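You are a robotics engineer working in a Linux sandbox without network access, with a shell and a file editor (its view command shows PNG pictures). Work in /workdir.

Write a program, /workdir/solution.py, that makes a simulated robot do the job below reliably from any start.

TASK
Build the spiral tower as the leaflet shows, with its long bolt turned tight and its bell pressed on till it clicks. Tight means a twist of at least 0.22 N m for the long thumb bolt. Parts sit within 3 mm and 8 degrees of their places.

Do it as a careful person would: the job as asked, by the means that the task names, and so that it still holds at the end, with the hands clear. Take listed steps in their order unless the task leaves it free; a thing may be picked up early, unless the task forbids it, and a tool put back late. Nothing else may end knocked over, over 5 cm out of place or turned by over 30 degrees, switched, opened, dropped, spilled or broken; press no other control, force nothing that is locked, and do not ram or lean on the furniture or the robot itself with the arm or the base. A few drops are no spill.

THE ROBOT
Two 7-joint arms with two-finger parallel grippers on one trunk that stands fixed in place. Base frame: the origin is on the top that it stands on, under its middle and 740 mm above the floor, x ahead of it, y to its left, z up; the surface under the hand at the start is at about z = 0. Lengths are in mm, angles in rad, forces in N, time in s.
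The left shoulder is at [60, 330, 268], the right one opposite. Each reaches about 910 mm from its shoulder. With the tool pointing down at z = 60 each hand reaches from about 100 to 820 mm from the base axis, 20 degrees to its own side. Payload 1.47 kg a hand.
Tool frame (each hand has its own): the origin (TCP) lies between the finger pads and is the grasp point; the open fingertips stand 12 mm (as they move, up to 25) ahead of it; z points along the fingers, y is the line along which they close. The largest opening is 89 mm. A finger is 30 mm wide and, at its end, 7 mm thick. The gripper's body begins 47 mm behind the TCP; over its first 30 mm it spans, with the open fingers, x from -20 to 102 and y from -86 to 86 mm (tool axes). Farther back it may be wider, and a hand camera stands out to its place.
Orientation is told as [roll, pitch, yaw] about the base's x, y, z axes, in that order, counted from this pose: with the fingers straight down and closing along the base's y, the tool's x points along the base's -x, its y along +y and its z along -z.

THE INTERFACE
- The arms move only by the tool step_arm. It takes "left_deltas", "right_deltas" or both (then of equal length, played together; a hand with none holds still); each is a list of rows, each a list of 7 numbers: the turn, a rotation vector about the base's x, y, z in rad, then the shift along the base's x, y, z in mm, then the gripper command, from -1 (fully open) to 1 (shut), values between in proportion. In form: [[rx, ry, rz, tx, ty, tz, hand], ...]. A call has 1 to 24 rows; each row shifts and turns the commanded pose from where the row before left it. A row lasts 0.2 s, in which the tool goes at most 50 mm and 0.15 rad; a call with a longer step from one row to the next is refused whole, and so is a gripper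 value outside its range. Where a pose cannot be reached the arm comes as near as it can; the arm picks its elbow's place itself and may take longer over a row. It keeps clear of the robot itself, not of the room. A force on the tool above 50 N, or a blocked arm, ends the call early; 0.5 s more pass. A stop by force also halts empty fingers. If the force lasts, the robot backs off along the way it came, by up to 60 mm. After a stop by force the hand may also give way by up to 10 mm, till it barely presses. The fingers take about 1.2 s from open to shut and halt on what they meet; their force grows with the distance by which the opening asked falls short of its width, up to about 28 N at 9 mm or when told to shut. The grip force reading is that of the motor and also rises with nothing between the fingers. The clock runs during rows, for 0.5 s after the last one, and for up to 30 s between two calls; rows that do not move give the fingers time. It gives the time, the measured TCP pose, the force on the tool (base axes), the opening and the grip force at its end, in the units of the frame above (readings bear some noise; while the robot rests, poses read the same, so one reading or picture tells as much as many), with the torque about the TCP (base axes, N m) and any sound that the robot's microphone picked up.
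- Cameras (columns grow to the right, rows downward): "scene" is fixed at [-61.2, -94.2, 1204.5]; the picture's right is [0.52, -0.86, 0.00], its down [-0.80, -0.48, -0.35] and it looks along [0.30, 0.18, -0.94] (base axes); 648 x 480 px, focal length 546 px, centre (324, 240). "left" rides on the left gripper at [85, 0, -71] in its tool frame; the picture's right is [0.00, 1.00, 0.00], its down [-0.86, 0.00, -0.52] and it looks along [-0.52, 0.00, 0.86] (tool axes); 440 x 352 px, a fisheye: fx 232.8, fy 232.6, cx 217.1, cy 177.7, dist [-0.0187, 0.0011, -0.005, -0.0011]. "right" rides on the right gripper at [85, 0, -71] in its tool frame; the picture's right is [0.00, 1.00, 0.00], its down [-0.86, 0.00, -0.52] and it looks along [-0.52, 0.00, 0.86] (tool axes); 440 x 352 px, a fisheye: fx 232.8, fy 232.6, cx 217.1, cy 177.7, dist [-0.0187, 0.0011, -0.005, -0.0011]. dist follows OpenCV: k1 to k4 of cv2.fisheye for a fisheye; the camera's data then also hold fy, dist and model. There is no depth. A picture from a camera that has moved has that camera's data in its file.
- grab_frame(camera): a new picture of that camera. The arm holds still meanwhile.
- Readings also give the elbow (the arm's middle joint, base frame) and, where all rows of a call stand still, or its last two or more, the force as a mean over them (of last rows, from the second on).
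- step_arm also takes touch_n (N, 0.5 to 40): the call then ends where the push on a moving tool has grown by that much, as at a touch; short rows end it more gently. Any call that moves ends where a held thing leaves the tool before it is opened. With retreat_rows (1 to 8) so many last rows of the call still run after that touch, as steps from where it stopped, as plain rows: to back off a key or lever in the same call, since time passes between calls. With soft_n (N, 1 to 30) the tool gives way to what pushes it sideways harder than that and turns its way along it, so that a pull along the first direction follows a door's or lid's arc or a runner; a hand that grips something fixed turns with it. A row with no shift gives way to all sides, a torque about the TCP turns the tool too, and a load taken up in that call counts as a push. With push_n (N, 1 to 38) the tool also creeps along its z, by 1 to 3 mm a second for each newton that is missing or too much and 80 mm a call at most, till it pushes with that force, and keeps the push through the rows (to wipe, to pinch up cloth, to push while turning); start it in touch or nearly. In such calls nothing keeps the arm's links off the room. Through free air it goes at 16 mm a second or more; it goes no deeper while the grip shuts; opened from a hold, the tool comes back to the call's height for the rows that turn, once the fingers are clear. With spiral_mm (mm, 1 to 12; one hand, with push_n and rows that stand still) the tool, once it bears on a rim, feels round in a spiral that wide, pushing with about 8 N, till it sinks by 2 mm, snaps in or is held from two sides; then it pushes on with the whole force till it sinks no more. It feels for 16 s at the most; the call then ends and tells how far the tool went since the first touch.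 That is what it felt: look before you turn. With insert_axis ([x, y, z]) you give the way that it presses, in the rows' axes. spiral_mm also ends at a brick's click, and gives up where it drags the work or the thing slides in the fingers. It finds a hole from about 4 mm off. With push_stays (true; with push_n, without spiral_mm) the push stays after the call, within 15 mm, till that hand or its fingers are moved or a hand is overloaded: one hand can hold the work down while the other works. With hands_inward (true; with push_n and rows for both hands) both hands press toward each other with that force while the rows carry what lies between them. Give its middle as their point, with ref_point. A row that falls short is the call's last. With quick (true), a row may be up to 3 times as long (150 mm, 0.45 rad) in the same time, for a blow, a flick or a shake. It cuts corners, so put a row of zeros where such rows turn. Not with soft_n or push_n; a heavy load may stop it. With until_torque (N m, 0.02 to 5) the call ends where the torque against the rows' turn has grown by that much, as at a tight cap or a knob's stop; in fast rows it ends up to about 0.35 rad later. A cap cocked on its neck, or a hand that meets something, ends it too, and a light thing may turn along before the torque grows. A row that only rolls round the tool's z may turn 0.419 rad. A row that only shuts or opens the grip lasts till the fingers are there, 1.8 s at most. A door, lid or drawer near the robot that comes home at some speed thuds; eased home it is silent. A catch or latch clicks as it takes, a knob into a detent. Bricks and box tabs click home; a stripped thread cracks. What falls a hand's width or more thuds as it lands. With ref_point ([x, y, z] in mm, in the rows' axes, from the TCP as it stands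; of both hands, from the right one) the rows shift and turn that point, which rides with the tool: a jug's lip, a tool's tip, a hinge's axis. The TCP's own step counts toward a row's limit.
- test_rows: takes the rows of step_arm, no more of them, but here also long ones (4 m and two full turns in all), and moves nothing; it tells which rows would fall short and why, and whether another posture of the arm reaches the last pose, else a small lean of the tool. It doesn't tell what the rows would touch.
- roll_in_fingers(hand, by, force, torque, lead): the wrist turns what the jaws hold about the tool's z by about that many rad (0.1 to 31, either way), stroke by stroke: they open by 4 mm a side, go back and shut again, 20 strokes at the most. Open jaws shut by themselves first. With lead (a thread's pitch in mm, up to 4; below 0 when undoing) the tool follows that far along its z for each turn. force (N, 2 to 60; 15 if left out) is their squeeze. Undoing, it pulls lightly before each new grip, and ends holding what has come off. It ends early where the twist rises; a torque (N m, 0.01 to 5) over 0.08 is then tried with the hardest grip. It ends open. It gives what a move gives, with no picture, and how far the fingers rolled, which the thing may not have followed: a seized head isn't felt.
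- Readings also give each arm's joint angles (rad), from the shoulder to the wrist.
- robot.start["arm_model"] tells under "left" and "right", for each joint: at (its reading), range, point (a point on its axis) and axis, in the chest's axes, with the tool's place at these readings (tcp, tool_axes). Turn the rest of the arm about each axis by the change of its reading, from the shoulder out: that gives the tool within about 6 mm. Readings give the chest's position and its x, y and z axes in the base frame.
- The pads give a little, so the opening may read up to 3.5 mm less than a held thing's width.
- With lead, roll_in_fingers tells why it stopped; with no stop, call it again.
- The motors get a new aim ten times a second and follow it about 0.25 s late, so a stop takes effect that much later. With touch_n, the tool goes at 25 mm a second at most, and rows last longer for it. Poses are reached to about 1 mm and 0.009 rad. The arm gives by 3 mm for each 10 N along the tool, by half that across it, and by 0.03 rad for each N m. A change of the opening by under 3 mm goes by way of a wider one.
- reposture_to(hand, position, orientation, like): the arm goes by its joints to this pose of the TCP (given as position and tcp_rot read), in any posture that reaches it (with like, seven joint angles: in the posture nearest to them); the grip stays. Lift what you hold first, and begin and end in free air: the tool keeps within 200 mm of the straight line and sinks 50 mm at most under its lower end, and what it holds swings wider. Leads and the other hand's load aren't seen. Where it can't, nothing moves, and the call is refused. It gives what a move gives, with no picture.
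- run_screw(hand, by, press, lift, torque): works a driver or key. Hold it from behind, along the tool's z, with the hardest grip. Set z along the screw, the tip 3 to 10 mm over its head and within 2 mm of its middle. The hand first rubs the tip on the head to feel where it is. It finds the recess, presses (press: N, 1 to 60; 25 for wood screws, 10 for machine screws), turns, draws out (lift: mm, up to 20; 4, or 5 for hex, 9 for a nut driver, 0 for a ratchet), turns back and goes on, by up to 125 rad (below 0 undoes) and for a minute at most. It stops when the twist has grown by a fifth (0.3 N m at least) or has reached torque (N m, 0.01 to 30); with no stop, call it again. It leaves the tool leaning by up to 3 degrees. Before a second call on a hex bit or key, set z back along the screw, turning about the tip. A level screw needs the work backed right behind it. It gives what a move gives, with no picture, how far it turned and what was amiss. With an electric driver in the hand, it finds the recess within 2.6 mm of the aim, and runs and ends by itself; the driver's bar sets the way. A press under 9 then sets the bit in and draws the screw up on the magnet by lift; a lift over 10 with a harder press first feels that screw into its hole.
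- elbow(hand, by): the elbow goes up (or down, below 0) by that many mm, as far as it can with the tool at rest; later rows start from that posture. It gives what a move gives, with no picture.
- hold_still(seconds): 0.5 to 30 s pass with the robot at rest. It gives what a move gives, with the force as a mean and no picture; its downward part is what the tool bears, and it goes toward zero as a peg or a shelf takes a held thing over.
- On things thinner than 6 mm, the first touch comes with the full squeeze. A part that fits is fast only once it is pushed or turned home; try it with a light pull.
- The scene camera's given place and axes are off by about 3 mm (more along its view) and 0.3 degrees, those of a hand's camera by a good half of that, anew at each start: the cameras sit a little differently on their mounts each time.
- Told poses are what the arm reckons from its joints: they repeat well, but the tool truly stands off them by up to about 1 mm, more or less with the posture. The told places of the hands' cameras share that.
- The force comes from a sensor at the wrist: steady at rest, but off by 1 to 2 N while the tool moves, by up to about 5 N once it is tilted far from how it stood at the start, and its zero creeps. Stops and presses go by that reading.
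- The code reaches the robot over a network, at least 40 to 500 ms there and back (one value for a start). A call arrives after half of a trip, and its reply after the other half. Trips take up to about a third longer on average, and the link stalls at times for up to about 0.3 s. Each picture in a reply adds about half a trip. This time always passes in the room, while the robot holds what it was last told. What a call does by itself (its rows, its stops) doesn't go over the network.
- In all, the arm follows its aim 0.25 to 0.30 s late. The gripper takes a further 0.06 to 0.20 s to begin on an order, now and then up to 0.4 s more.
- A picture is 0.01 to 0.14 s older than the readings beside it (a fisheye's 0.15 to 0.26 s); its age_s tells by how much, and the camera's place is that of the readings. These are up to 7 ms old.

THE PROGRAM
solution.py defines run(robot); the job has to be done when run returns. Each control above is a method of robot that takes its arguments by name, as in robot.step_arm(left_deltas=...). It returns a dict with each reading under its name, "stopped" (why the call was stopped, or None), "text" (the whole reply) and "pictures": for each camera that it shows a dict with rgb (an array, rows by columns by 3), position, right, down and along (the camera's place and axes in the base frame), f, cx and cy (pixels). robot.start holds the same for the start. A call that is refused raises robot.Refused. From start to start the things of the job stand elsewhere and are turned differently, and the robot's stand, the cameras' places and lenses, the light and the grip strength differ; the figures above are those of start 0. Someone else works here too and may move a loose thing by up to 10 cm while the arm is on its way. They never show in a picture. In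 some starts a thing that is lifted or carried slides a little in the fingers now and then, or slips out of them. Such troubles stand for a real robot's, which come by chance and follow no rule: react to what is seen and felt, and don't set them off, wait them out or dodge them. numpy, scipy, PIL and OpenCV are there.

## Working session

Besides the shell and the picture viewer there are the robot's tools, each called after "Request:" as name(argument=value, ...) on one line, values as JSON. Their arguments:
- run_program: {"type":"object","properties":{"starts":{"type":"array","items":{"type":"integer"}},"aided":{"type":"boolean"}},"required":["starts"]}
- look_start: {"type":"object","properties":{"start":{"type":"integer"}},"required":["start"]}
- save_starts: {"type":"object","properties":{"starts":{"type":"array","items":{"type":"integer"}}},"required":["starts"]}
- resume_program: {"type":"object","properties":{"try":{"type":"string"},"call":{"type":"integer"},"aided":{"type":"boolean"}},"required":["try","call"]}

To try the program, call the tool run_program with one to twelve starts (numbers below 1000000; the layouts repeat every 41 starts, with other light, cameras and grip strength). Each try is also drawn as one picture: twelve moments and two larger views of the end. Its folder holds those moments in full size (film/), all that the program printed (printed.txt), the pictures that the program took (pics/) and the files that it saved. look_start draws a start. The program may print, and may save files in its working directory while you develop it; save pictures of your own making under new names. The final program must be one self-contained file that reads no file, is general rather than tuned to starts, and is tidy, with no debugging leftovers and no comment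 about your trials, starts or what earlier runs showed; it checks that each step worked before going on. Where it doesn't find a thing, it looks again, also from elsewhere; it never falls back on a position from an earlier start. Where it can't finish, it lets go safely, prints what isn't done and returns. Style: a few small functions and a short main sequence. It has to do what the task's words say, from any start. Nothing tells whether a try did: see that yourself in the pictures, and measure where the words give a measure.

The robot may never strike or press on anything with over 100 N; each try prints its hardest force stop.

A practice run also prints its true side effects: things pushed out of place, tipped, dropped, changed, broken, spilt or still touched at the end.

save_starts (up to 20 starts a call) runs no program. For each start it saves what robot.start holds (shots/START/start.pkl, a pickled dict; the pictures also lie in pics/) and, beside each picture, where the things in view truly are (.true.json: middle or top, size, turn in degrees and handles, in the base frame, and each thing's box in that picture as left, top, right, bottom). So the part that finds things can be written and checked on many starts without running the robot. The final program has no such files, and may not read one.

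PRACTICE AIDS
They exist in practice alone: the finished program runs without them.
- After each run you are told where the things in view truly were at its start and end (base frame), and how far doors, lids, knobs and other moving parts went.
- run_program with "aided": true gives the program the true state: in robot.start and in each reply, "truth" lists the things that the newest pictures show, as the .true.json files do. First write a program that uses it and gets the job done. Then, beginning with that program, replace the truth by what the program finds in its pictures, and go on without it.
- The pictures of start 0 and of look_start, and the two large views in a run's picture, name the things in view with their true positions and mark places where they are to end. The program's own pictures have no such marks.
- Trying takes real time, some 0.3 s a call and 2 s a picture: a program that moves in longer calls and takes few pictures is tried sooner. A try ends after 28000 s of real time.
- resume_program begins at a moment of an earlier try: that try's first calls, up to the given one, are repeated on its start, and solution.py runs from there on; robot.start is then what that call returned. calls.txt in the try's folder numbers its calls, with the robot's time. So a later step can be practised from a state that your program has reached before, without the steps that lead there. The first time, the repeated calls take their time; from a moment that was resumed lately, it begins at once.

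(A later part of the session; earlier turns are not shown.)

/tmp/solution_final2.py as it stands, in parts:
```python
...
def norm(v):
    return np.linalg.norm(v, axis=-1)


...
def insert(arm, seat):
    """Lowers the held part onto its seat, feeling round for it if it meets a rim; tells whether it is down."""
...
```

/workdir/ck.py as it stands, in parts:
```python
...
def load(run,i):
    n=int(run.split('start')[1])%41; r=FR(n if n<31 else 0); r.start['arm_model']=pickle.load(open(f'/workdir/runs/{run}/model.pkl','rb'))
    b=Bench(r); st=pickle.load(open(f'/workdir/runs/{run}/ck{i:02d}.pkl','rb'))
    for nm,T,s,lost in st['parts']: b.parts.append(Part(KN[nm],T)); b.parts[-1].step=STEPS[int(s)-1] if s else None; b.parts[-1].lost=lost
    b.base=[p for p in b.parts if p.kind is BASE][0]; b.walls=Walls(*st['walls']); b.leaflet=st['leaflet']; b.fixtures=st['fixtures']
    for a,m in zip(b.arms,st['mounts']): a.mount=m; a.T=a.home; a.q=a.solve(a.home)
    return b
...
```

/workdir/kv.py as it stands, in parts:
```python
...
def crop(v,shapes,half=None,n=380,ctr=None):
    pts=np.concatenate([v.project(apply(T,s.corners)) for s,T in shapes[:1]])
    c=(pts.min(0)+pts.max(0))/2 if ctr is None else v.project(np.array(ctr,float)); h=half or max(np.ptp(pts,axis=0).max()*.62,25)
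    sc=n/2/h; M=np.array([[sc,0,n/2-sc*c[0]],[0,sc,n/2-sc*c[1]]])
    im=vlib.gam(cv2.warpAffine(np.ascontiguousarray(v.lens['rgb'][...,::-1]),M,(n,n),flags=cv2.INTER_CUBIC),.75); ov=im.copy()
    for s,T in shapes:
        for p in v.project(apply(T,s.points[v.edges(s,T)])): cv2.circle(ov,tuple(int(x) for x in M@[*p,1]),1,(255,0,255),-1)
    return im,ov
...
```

```bash
cd /workdir && cat runs/036_start*/printed.txt | wc -c && cat > tmp/fin.py <<'E'
import glob,json,re,os,sys
import numpy as np
from PIL import Image,ImageDraw
RUNS={s:f'/workdir/runs/{"034" if s<36 else "036"}_start{s}' for s in range(31,41)}
def shots(s):
    fs=sorted(glob.glob(RUNS[s]+'/pics/*.png'),key=lambda f:int(re.findall(r'/(\d+)_[a-z]+\.png',f)[0]))[3:]
    C=[l.split() for l in open(RUNS[s]+'/calls.txt')]
    gr=[i for i,c in enumerate(C) if 'grab' in c[-1]]
    return [(f,int(C[i][0]),float(C[i][1]),json.load(open(f[:-4]+'.json'))) for f,i in zip(fs,gr)],C
if __name__=='__main__':
    for s in RUNS:
        S,C=shots(s); ep=[]
        # a search begins with a view straight down from 310 mm
        for k,(f,n,t,j) in enumerate(S):
            if k>14 and abs(j['position'][2]-310)<4 and j['along'][2]<-.99 and not(ep and k-ep[-1][0]<3): ep.append((k,n,t))
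        print(s,len(S),'searches',ep)
    o=Image.new('RGB',(5*300,4*240))
    for i,s in enumerate(RUNS):
        S,_=shots(s)
        for r,k in enumerate((-2,-1)):
            im=Image.open(S[k][0]).convert('RGB').crop((70,112,370,352)); ImageDraw.Draw(im).text((4,4),f'start {s} {S[k][2]}s',fill='yellow'); o.paste(im,((i%5)*300,((i//5)*2+r)*240))
    o.save('/workdir/tmp/m.png')
E
./py tmp/fin.py
```

```text
0
31 104 searches [(44, 251, 391.1)]
32 109 searches [(97, 635, 1089.5)]
33 101 searches [(26, 130, 214.5)]
34 234 searches [(27, 134, 230.4), (53, 306, 481.6), (60, 350, 604.7), (67, 387, 721.7), (74, 412, 831.2), (126, 588, 1429.7), (181, 843, 1953.1), (191, 905, 2070.8), (207, 987, 2206.7)]
35 88 searches []
36 99 searches []
37 110 searches [(39, 229, 402.9)]
38 116 searches [(22, 100, 211.7), (32, 160, 340.3)]
39 90 searches []
40 124 searches [(40, 227, 463.8), (45, 254, 549.8), (94, 594, 1395.9), (100, 639, 1519.3), (106, 683, 1631.7), (116, 747, 1775.8)]
```

View /workdir/tmp/m.png

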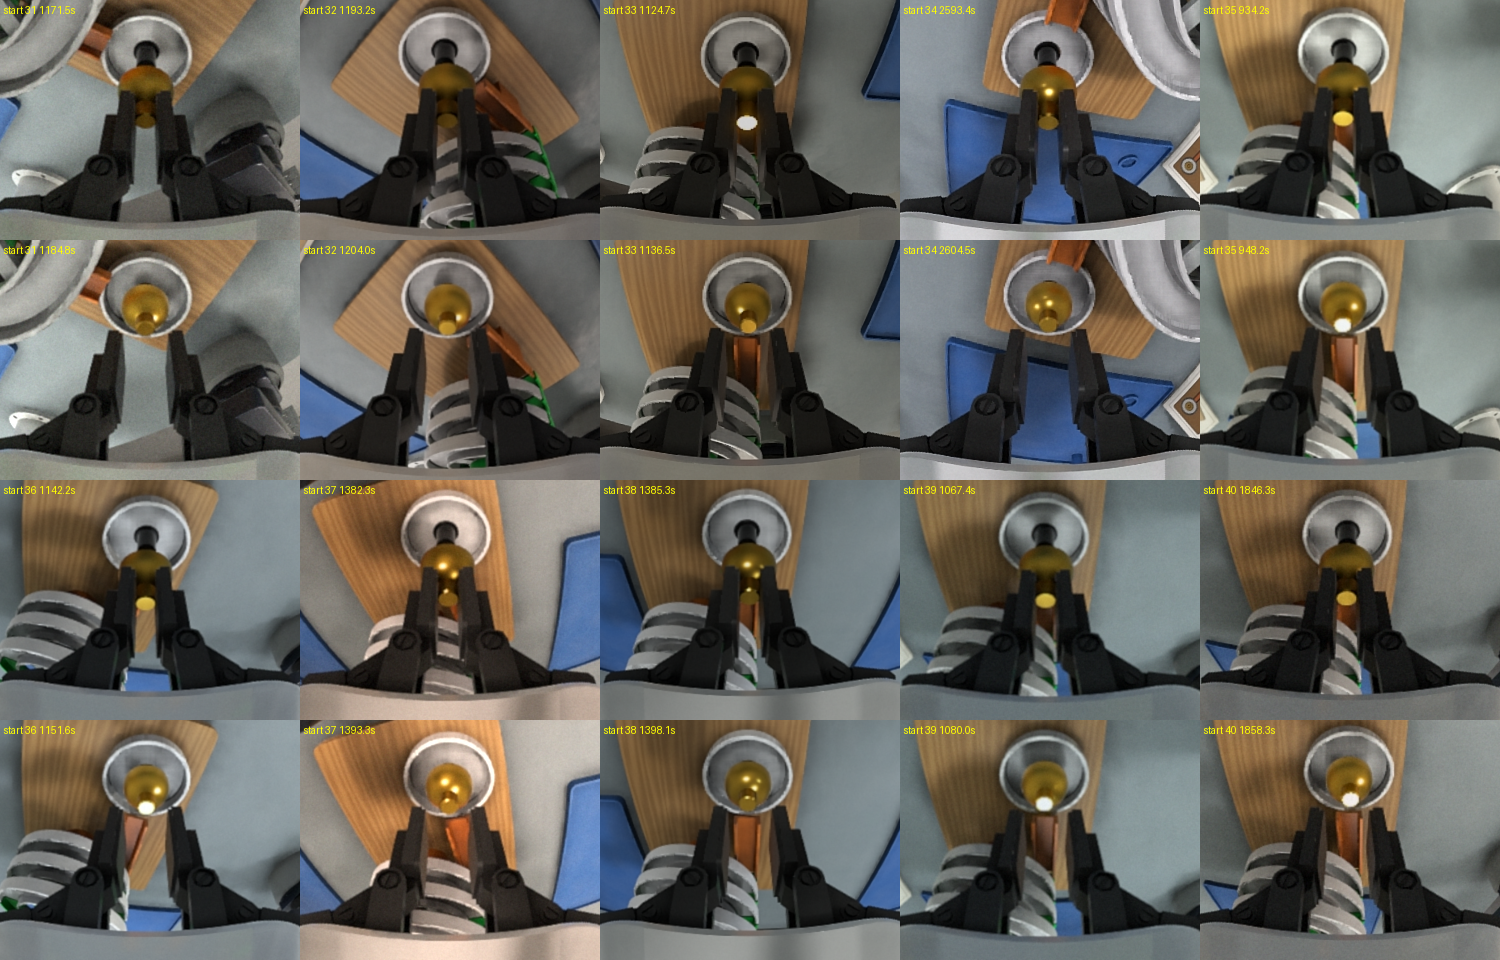

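```bash
cd /workdir && cat > tmp/fin2.py <<'E'
import sys; sys.path.insert(0,'/workdir/tmp')
from fin import *
E=[(31,44),(32,97),(33,26),(34,27),(34,181),(34,191),(34,207),(37,39),(38,22),(38,32),(40,40),(40,45),(40,94),(40,100),(40,106),(40,116)]
for h in(0,1):
    o=Image.new('RGB',(6*260,4*208))
    for e,(s,k) in enumerate(E[8*h:8*h+8]):
        S,C=shots(s)
        print(s,k,' '.join(c[-1][:4] for c in C if S[k-2][1]<=int(c[0])<=S[k][1]))
        for r,i in enumerate((k-2,k-1,k+1)):
            im=Image.open(S[i][0]).convert('RGB').resize((260,208)); ImageDraw.Draw(im).text((4,4),f'start {s} #{i} {S[i][2]}s',fill='yellow'); o.paste(im,(((e%2)*3+r)*260,(e//2)*208))
    o.save(f'/workdir/tmp/m{h}.png')
E
./py tmp/fin2.py
```

```text
31 44 grab step repo step step step grab step step step step step repo step step grab
32 97 grab step step step step step step step step step grab step step step repo step step grab
33 26 grab step step step step step step step grab step step repo repo step step grab
34 27 grab step step repo step grab repo step step grab
34 181 grab step step repo step step grab step step step step step step step step repo repo step step grab
34 191 grab step step step step step step step step step grab step repo step step repo step step grab
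34 207 grab step step step step step step grab step step step repo repo step step grab
37 39 grab step step step step step step step step grab step step repo step step grab
38 22 grab step step step step step step step step step grab step step step repo repo step step grab
38 32 grab step step step step step step grab step repo step step step repo step step grab
40 40 grab step step step step step step step step step grab step step step repo step step grab
40 45 grab step repo repo step grab step step step step step step step step step repo repo step grab
40 94 grab step step step step step step step step step grab step step step step step step step step step step step step step repo repo step grab
40 100 grab step step step step step step step grab step step step step step step step step step step step step repo repo step grab
40 106 grab step step step step step step step step step grab step step step step step step step step step step step step repo step repo step grab
40 116 grab step step step step step step step step step grab step repo step step repo step step grab
```

View /workdir/tmp/m0.png

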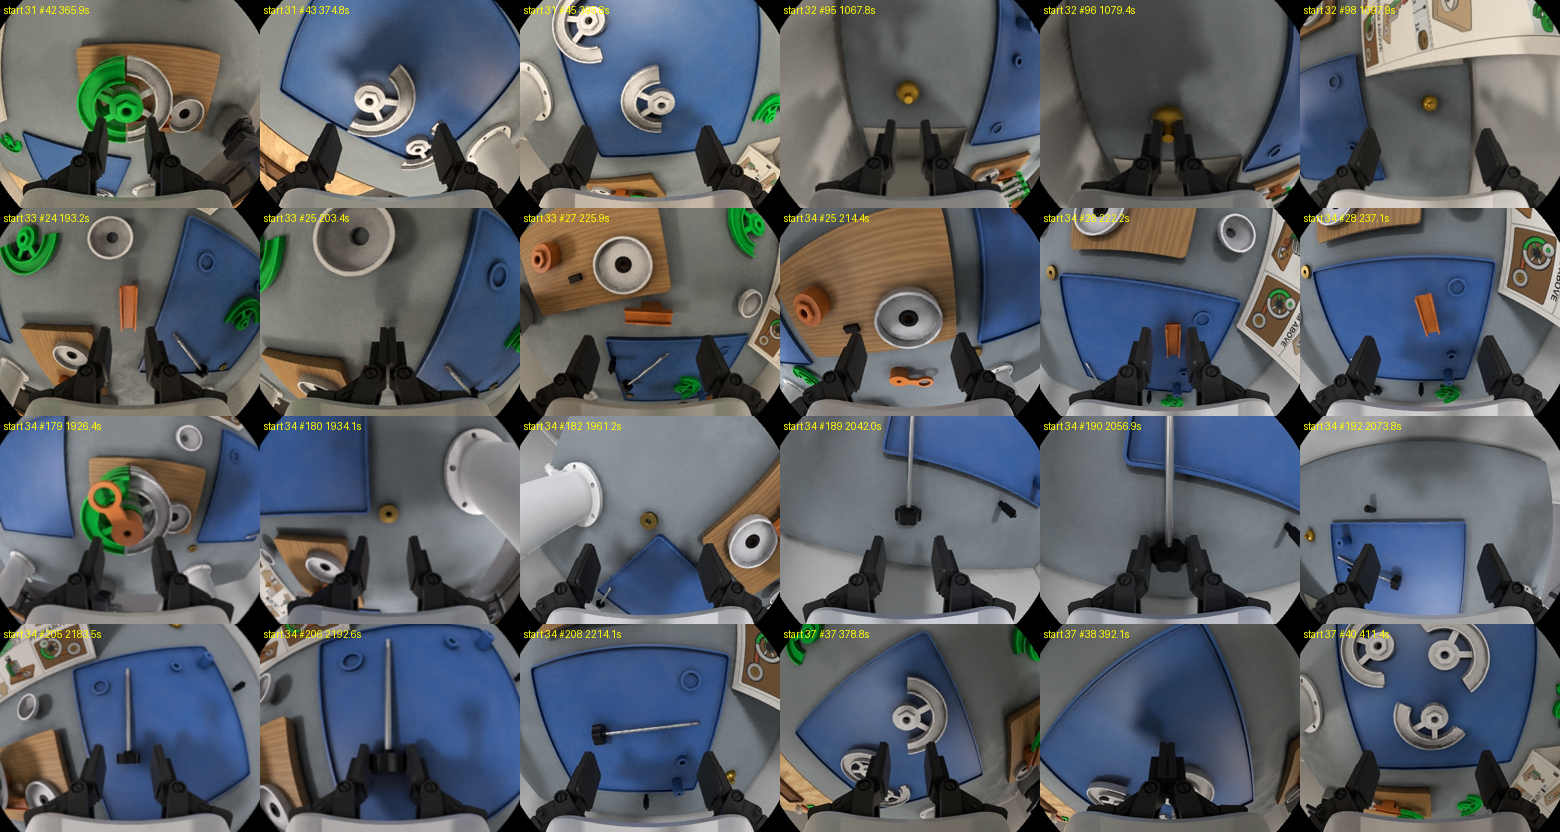

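View /workdir/tmp/m1.png

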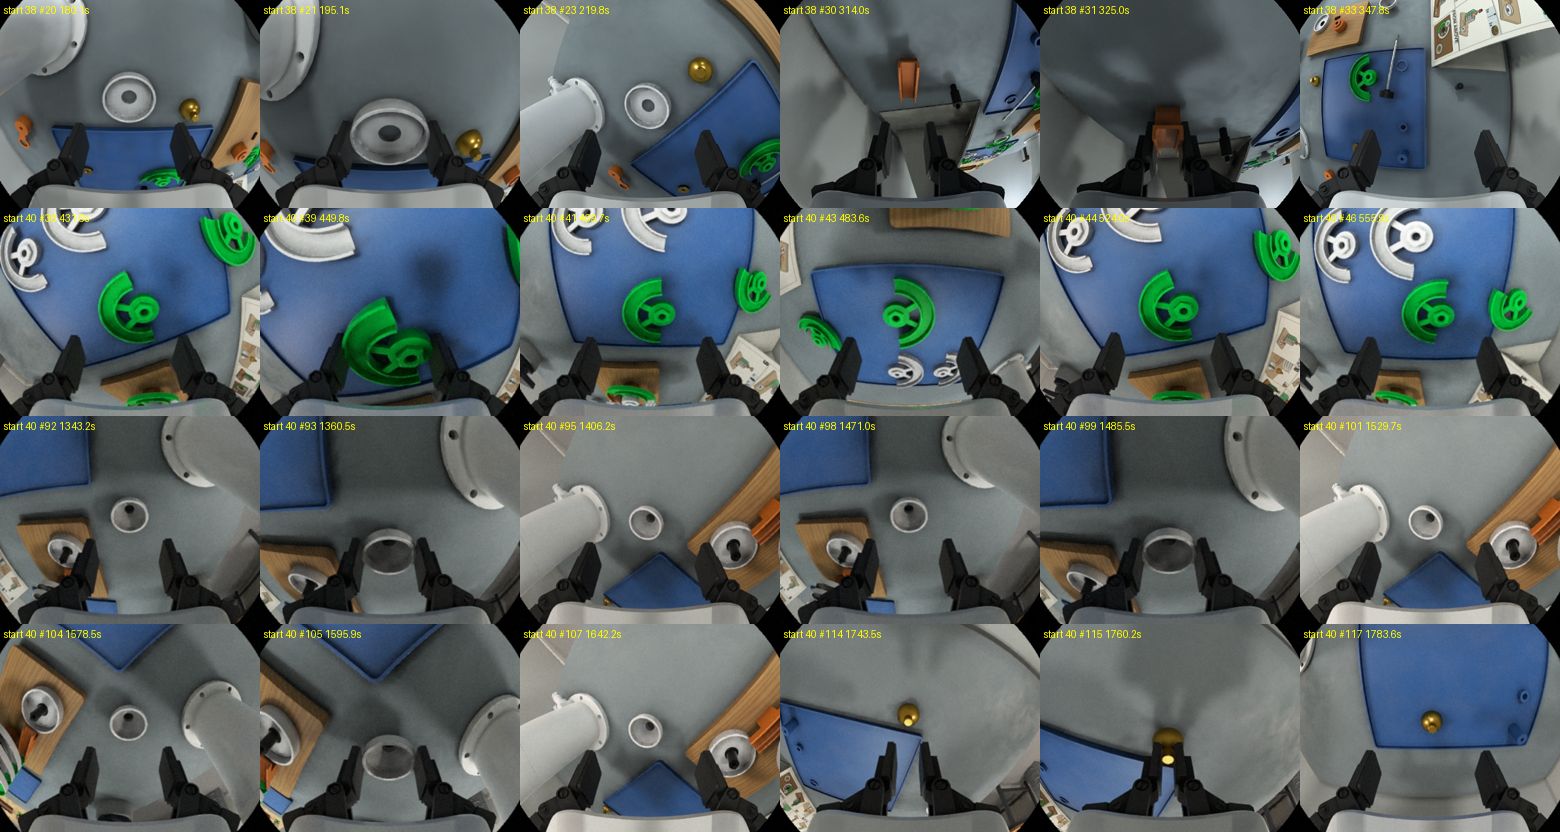

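```bash
cd /workdir && cmp solution.py /tmp/solution_final2.py && cmp solution.py runs/036_start36/solution.py && echo same && cat > tmp/fin3.py <<'E'
import sys; sys.path.insert(0,'/workdir/tmp')
from fin import *
o=Image.new('RGB',(5*310,2*220+250))
for i,s in enumerate(RUNS):
    f=sorted(glob.glob(RUNS[s]+'/film/11_*'))[0]; im=Image.open(f).convert('RGB').crop((50,0,590,400)).resize((310,220)); ImageDraw.Draw(im).text((4,4),f'start {s} end',fill='red'); o.paste(im,((i%5)*310,(i//5)*220))
for i,s in enumerate((32,37,40)):
    S,C=shots(s); n=[int(c[0]) for c in C if 'roll' in c[-1]][0]; k=max(k for k,x in enumerate(S) if x[1]<n)
    im=Image.open(S[k-2][0]).convert('RGB').resize((310,250)); ImageDraw.Draw(im).text((4,4),f'start {s} before the bolt goes in',fill='yellow'); o.paste(im,(i*310,440))
o.save('/workdir/tmp/m.png')
# true end places (as reported) against the base's frame
R={31:((218,-3,-161),(260,-2),(151,7),(212,29),(294,-31)),32:((303,37,1),(262,50),(364,7),(298,6),(239,89)),33:((199,93,8),(158,100),(263,70),(199,60),(131,135)),
34:((333,-112,-90),(346,-71),(302,-171),(301,-107),(385,-48)),35:((332,86,-91),(345,125),(300,26),(300,90),(384,148)),36:((312,-92,-96),(329,-53),(273,-147),(281,-83),(371,-35)),
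37:((210,37,-177),(250,26),(148,66),(213,69),(275,-13)),38:((233,37,179),(273,23),(174,69),(238,68),(296,-16)),39:((318,-200,-90),(331,-160),(287,-260),(286,-196),(370,-138)),40:((300,-101,-88),(311,-60),(270,-162),(268,-98),(350,-36))}
want=np.array([(-40,13),(60,-32),(-4.6,-32),(-62.5,52)])
for s,(b,*P) in R.items():
    a=np.radians(b[2]); M=np.array([[np.cos(a),-np.sin(a)],[np.sin(a),np.cos(a)]]); print(s,np.linalg.norm((np.array(P)-b[:2])@M-want,axis=1).round(1))
E
./py tmp/fin3.py
```

```text
same
31 [0.3 0.7 0.3 0.8]
32 [1.  1.  1.4 1.3]
33 [0.5 0.4 0.7 1.4]
34 [1.  1.4 0.4 1.5]
35 [1.  1.2 1.2 1.2]
36 [0.6 1.6 1.1 0.8]
37 [0.6 0.4 0.2 1.3]
38 [0.4 1.1 0.9 1.4]
39 [0.  1.  0.6 0.5]
40 [0.8 0.1 0.5 0.8]
```

View /workdir/tmp/m.png

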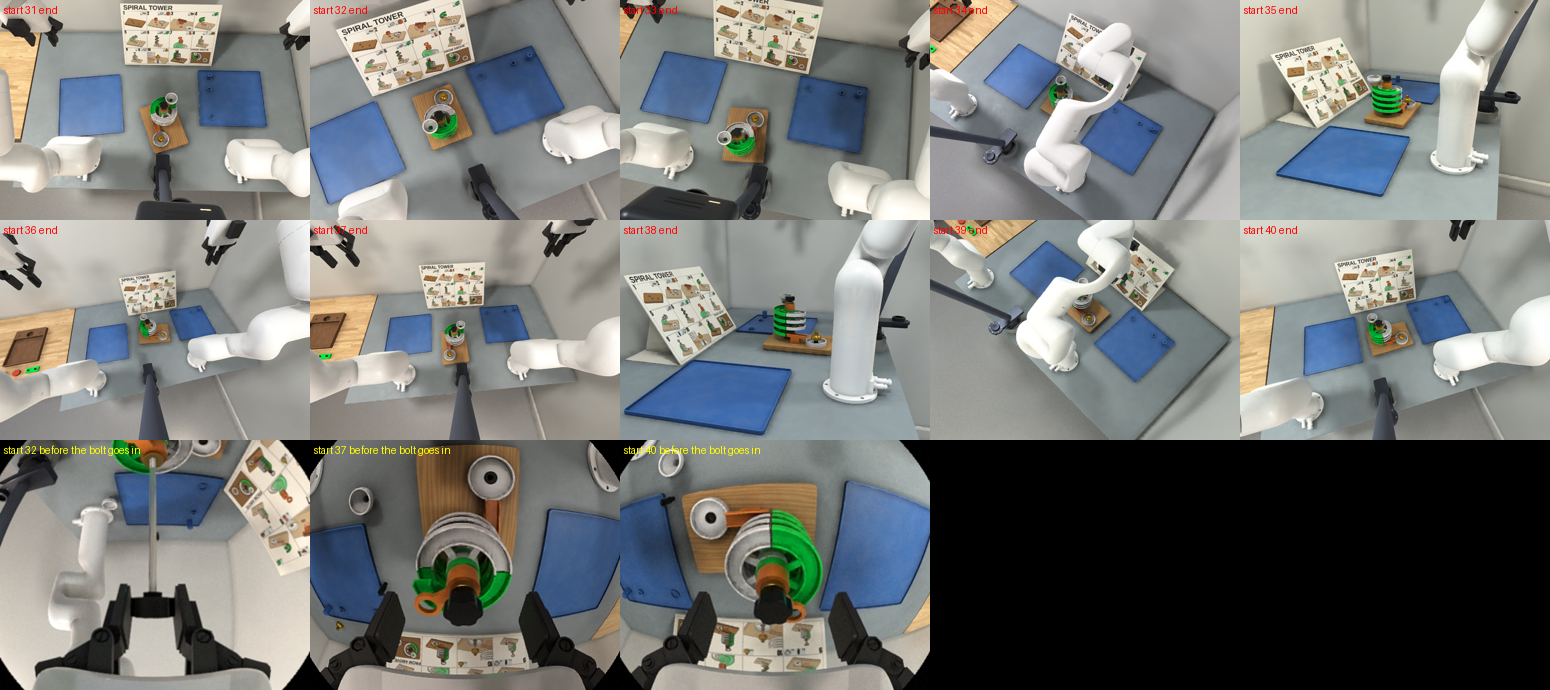

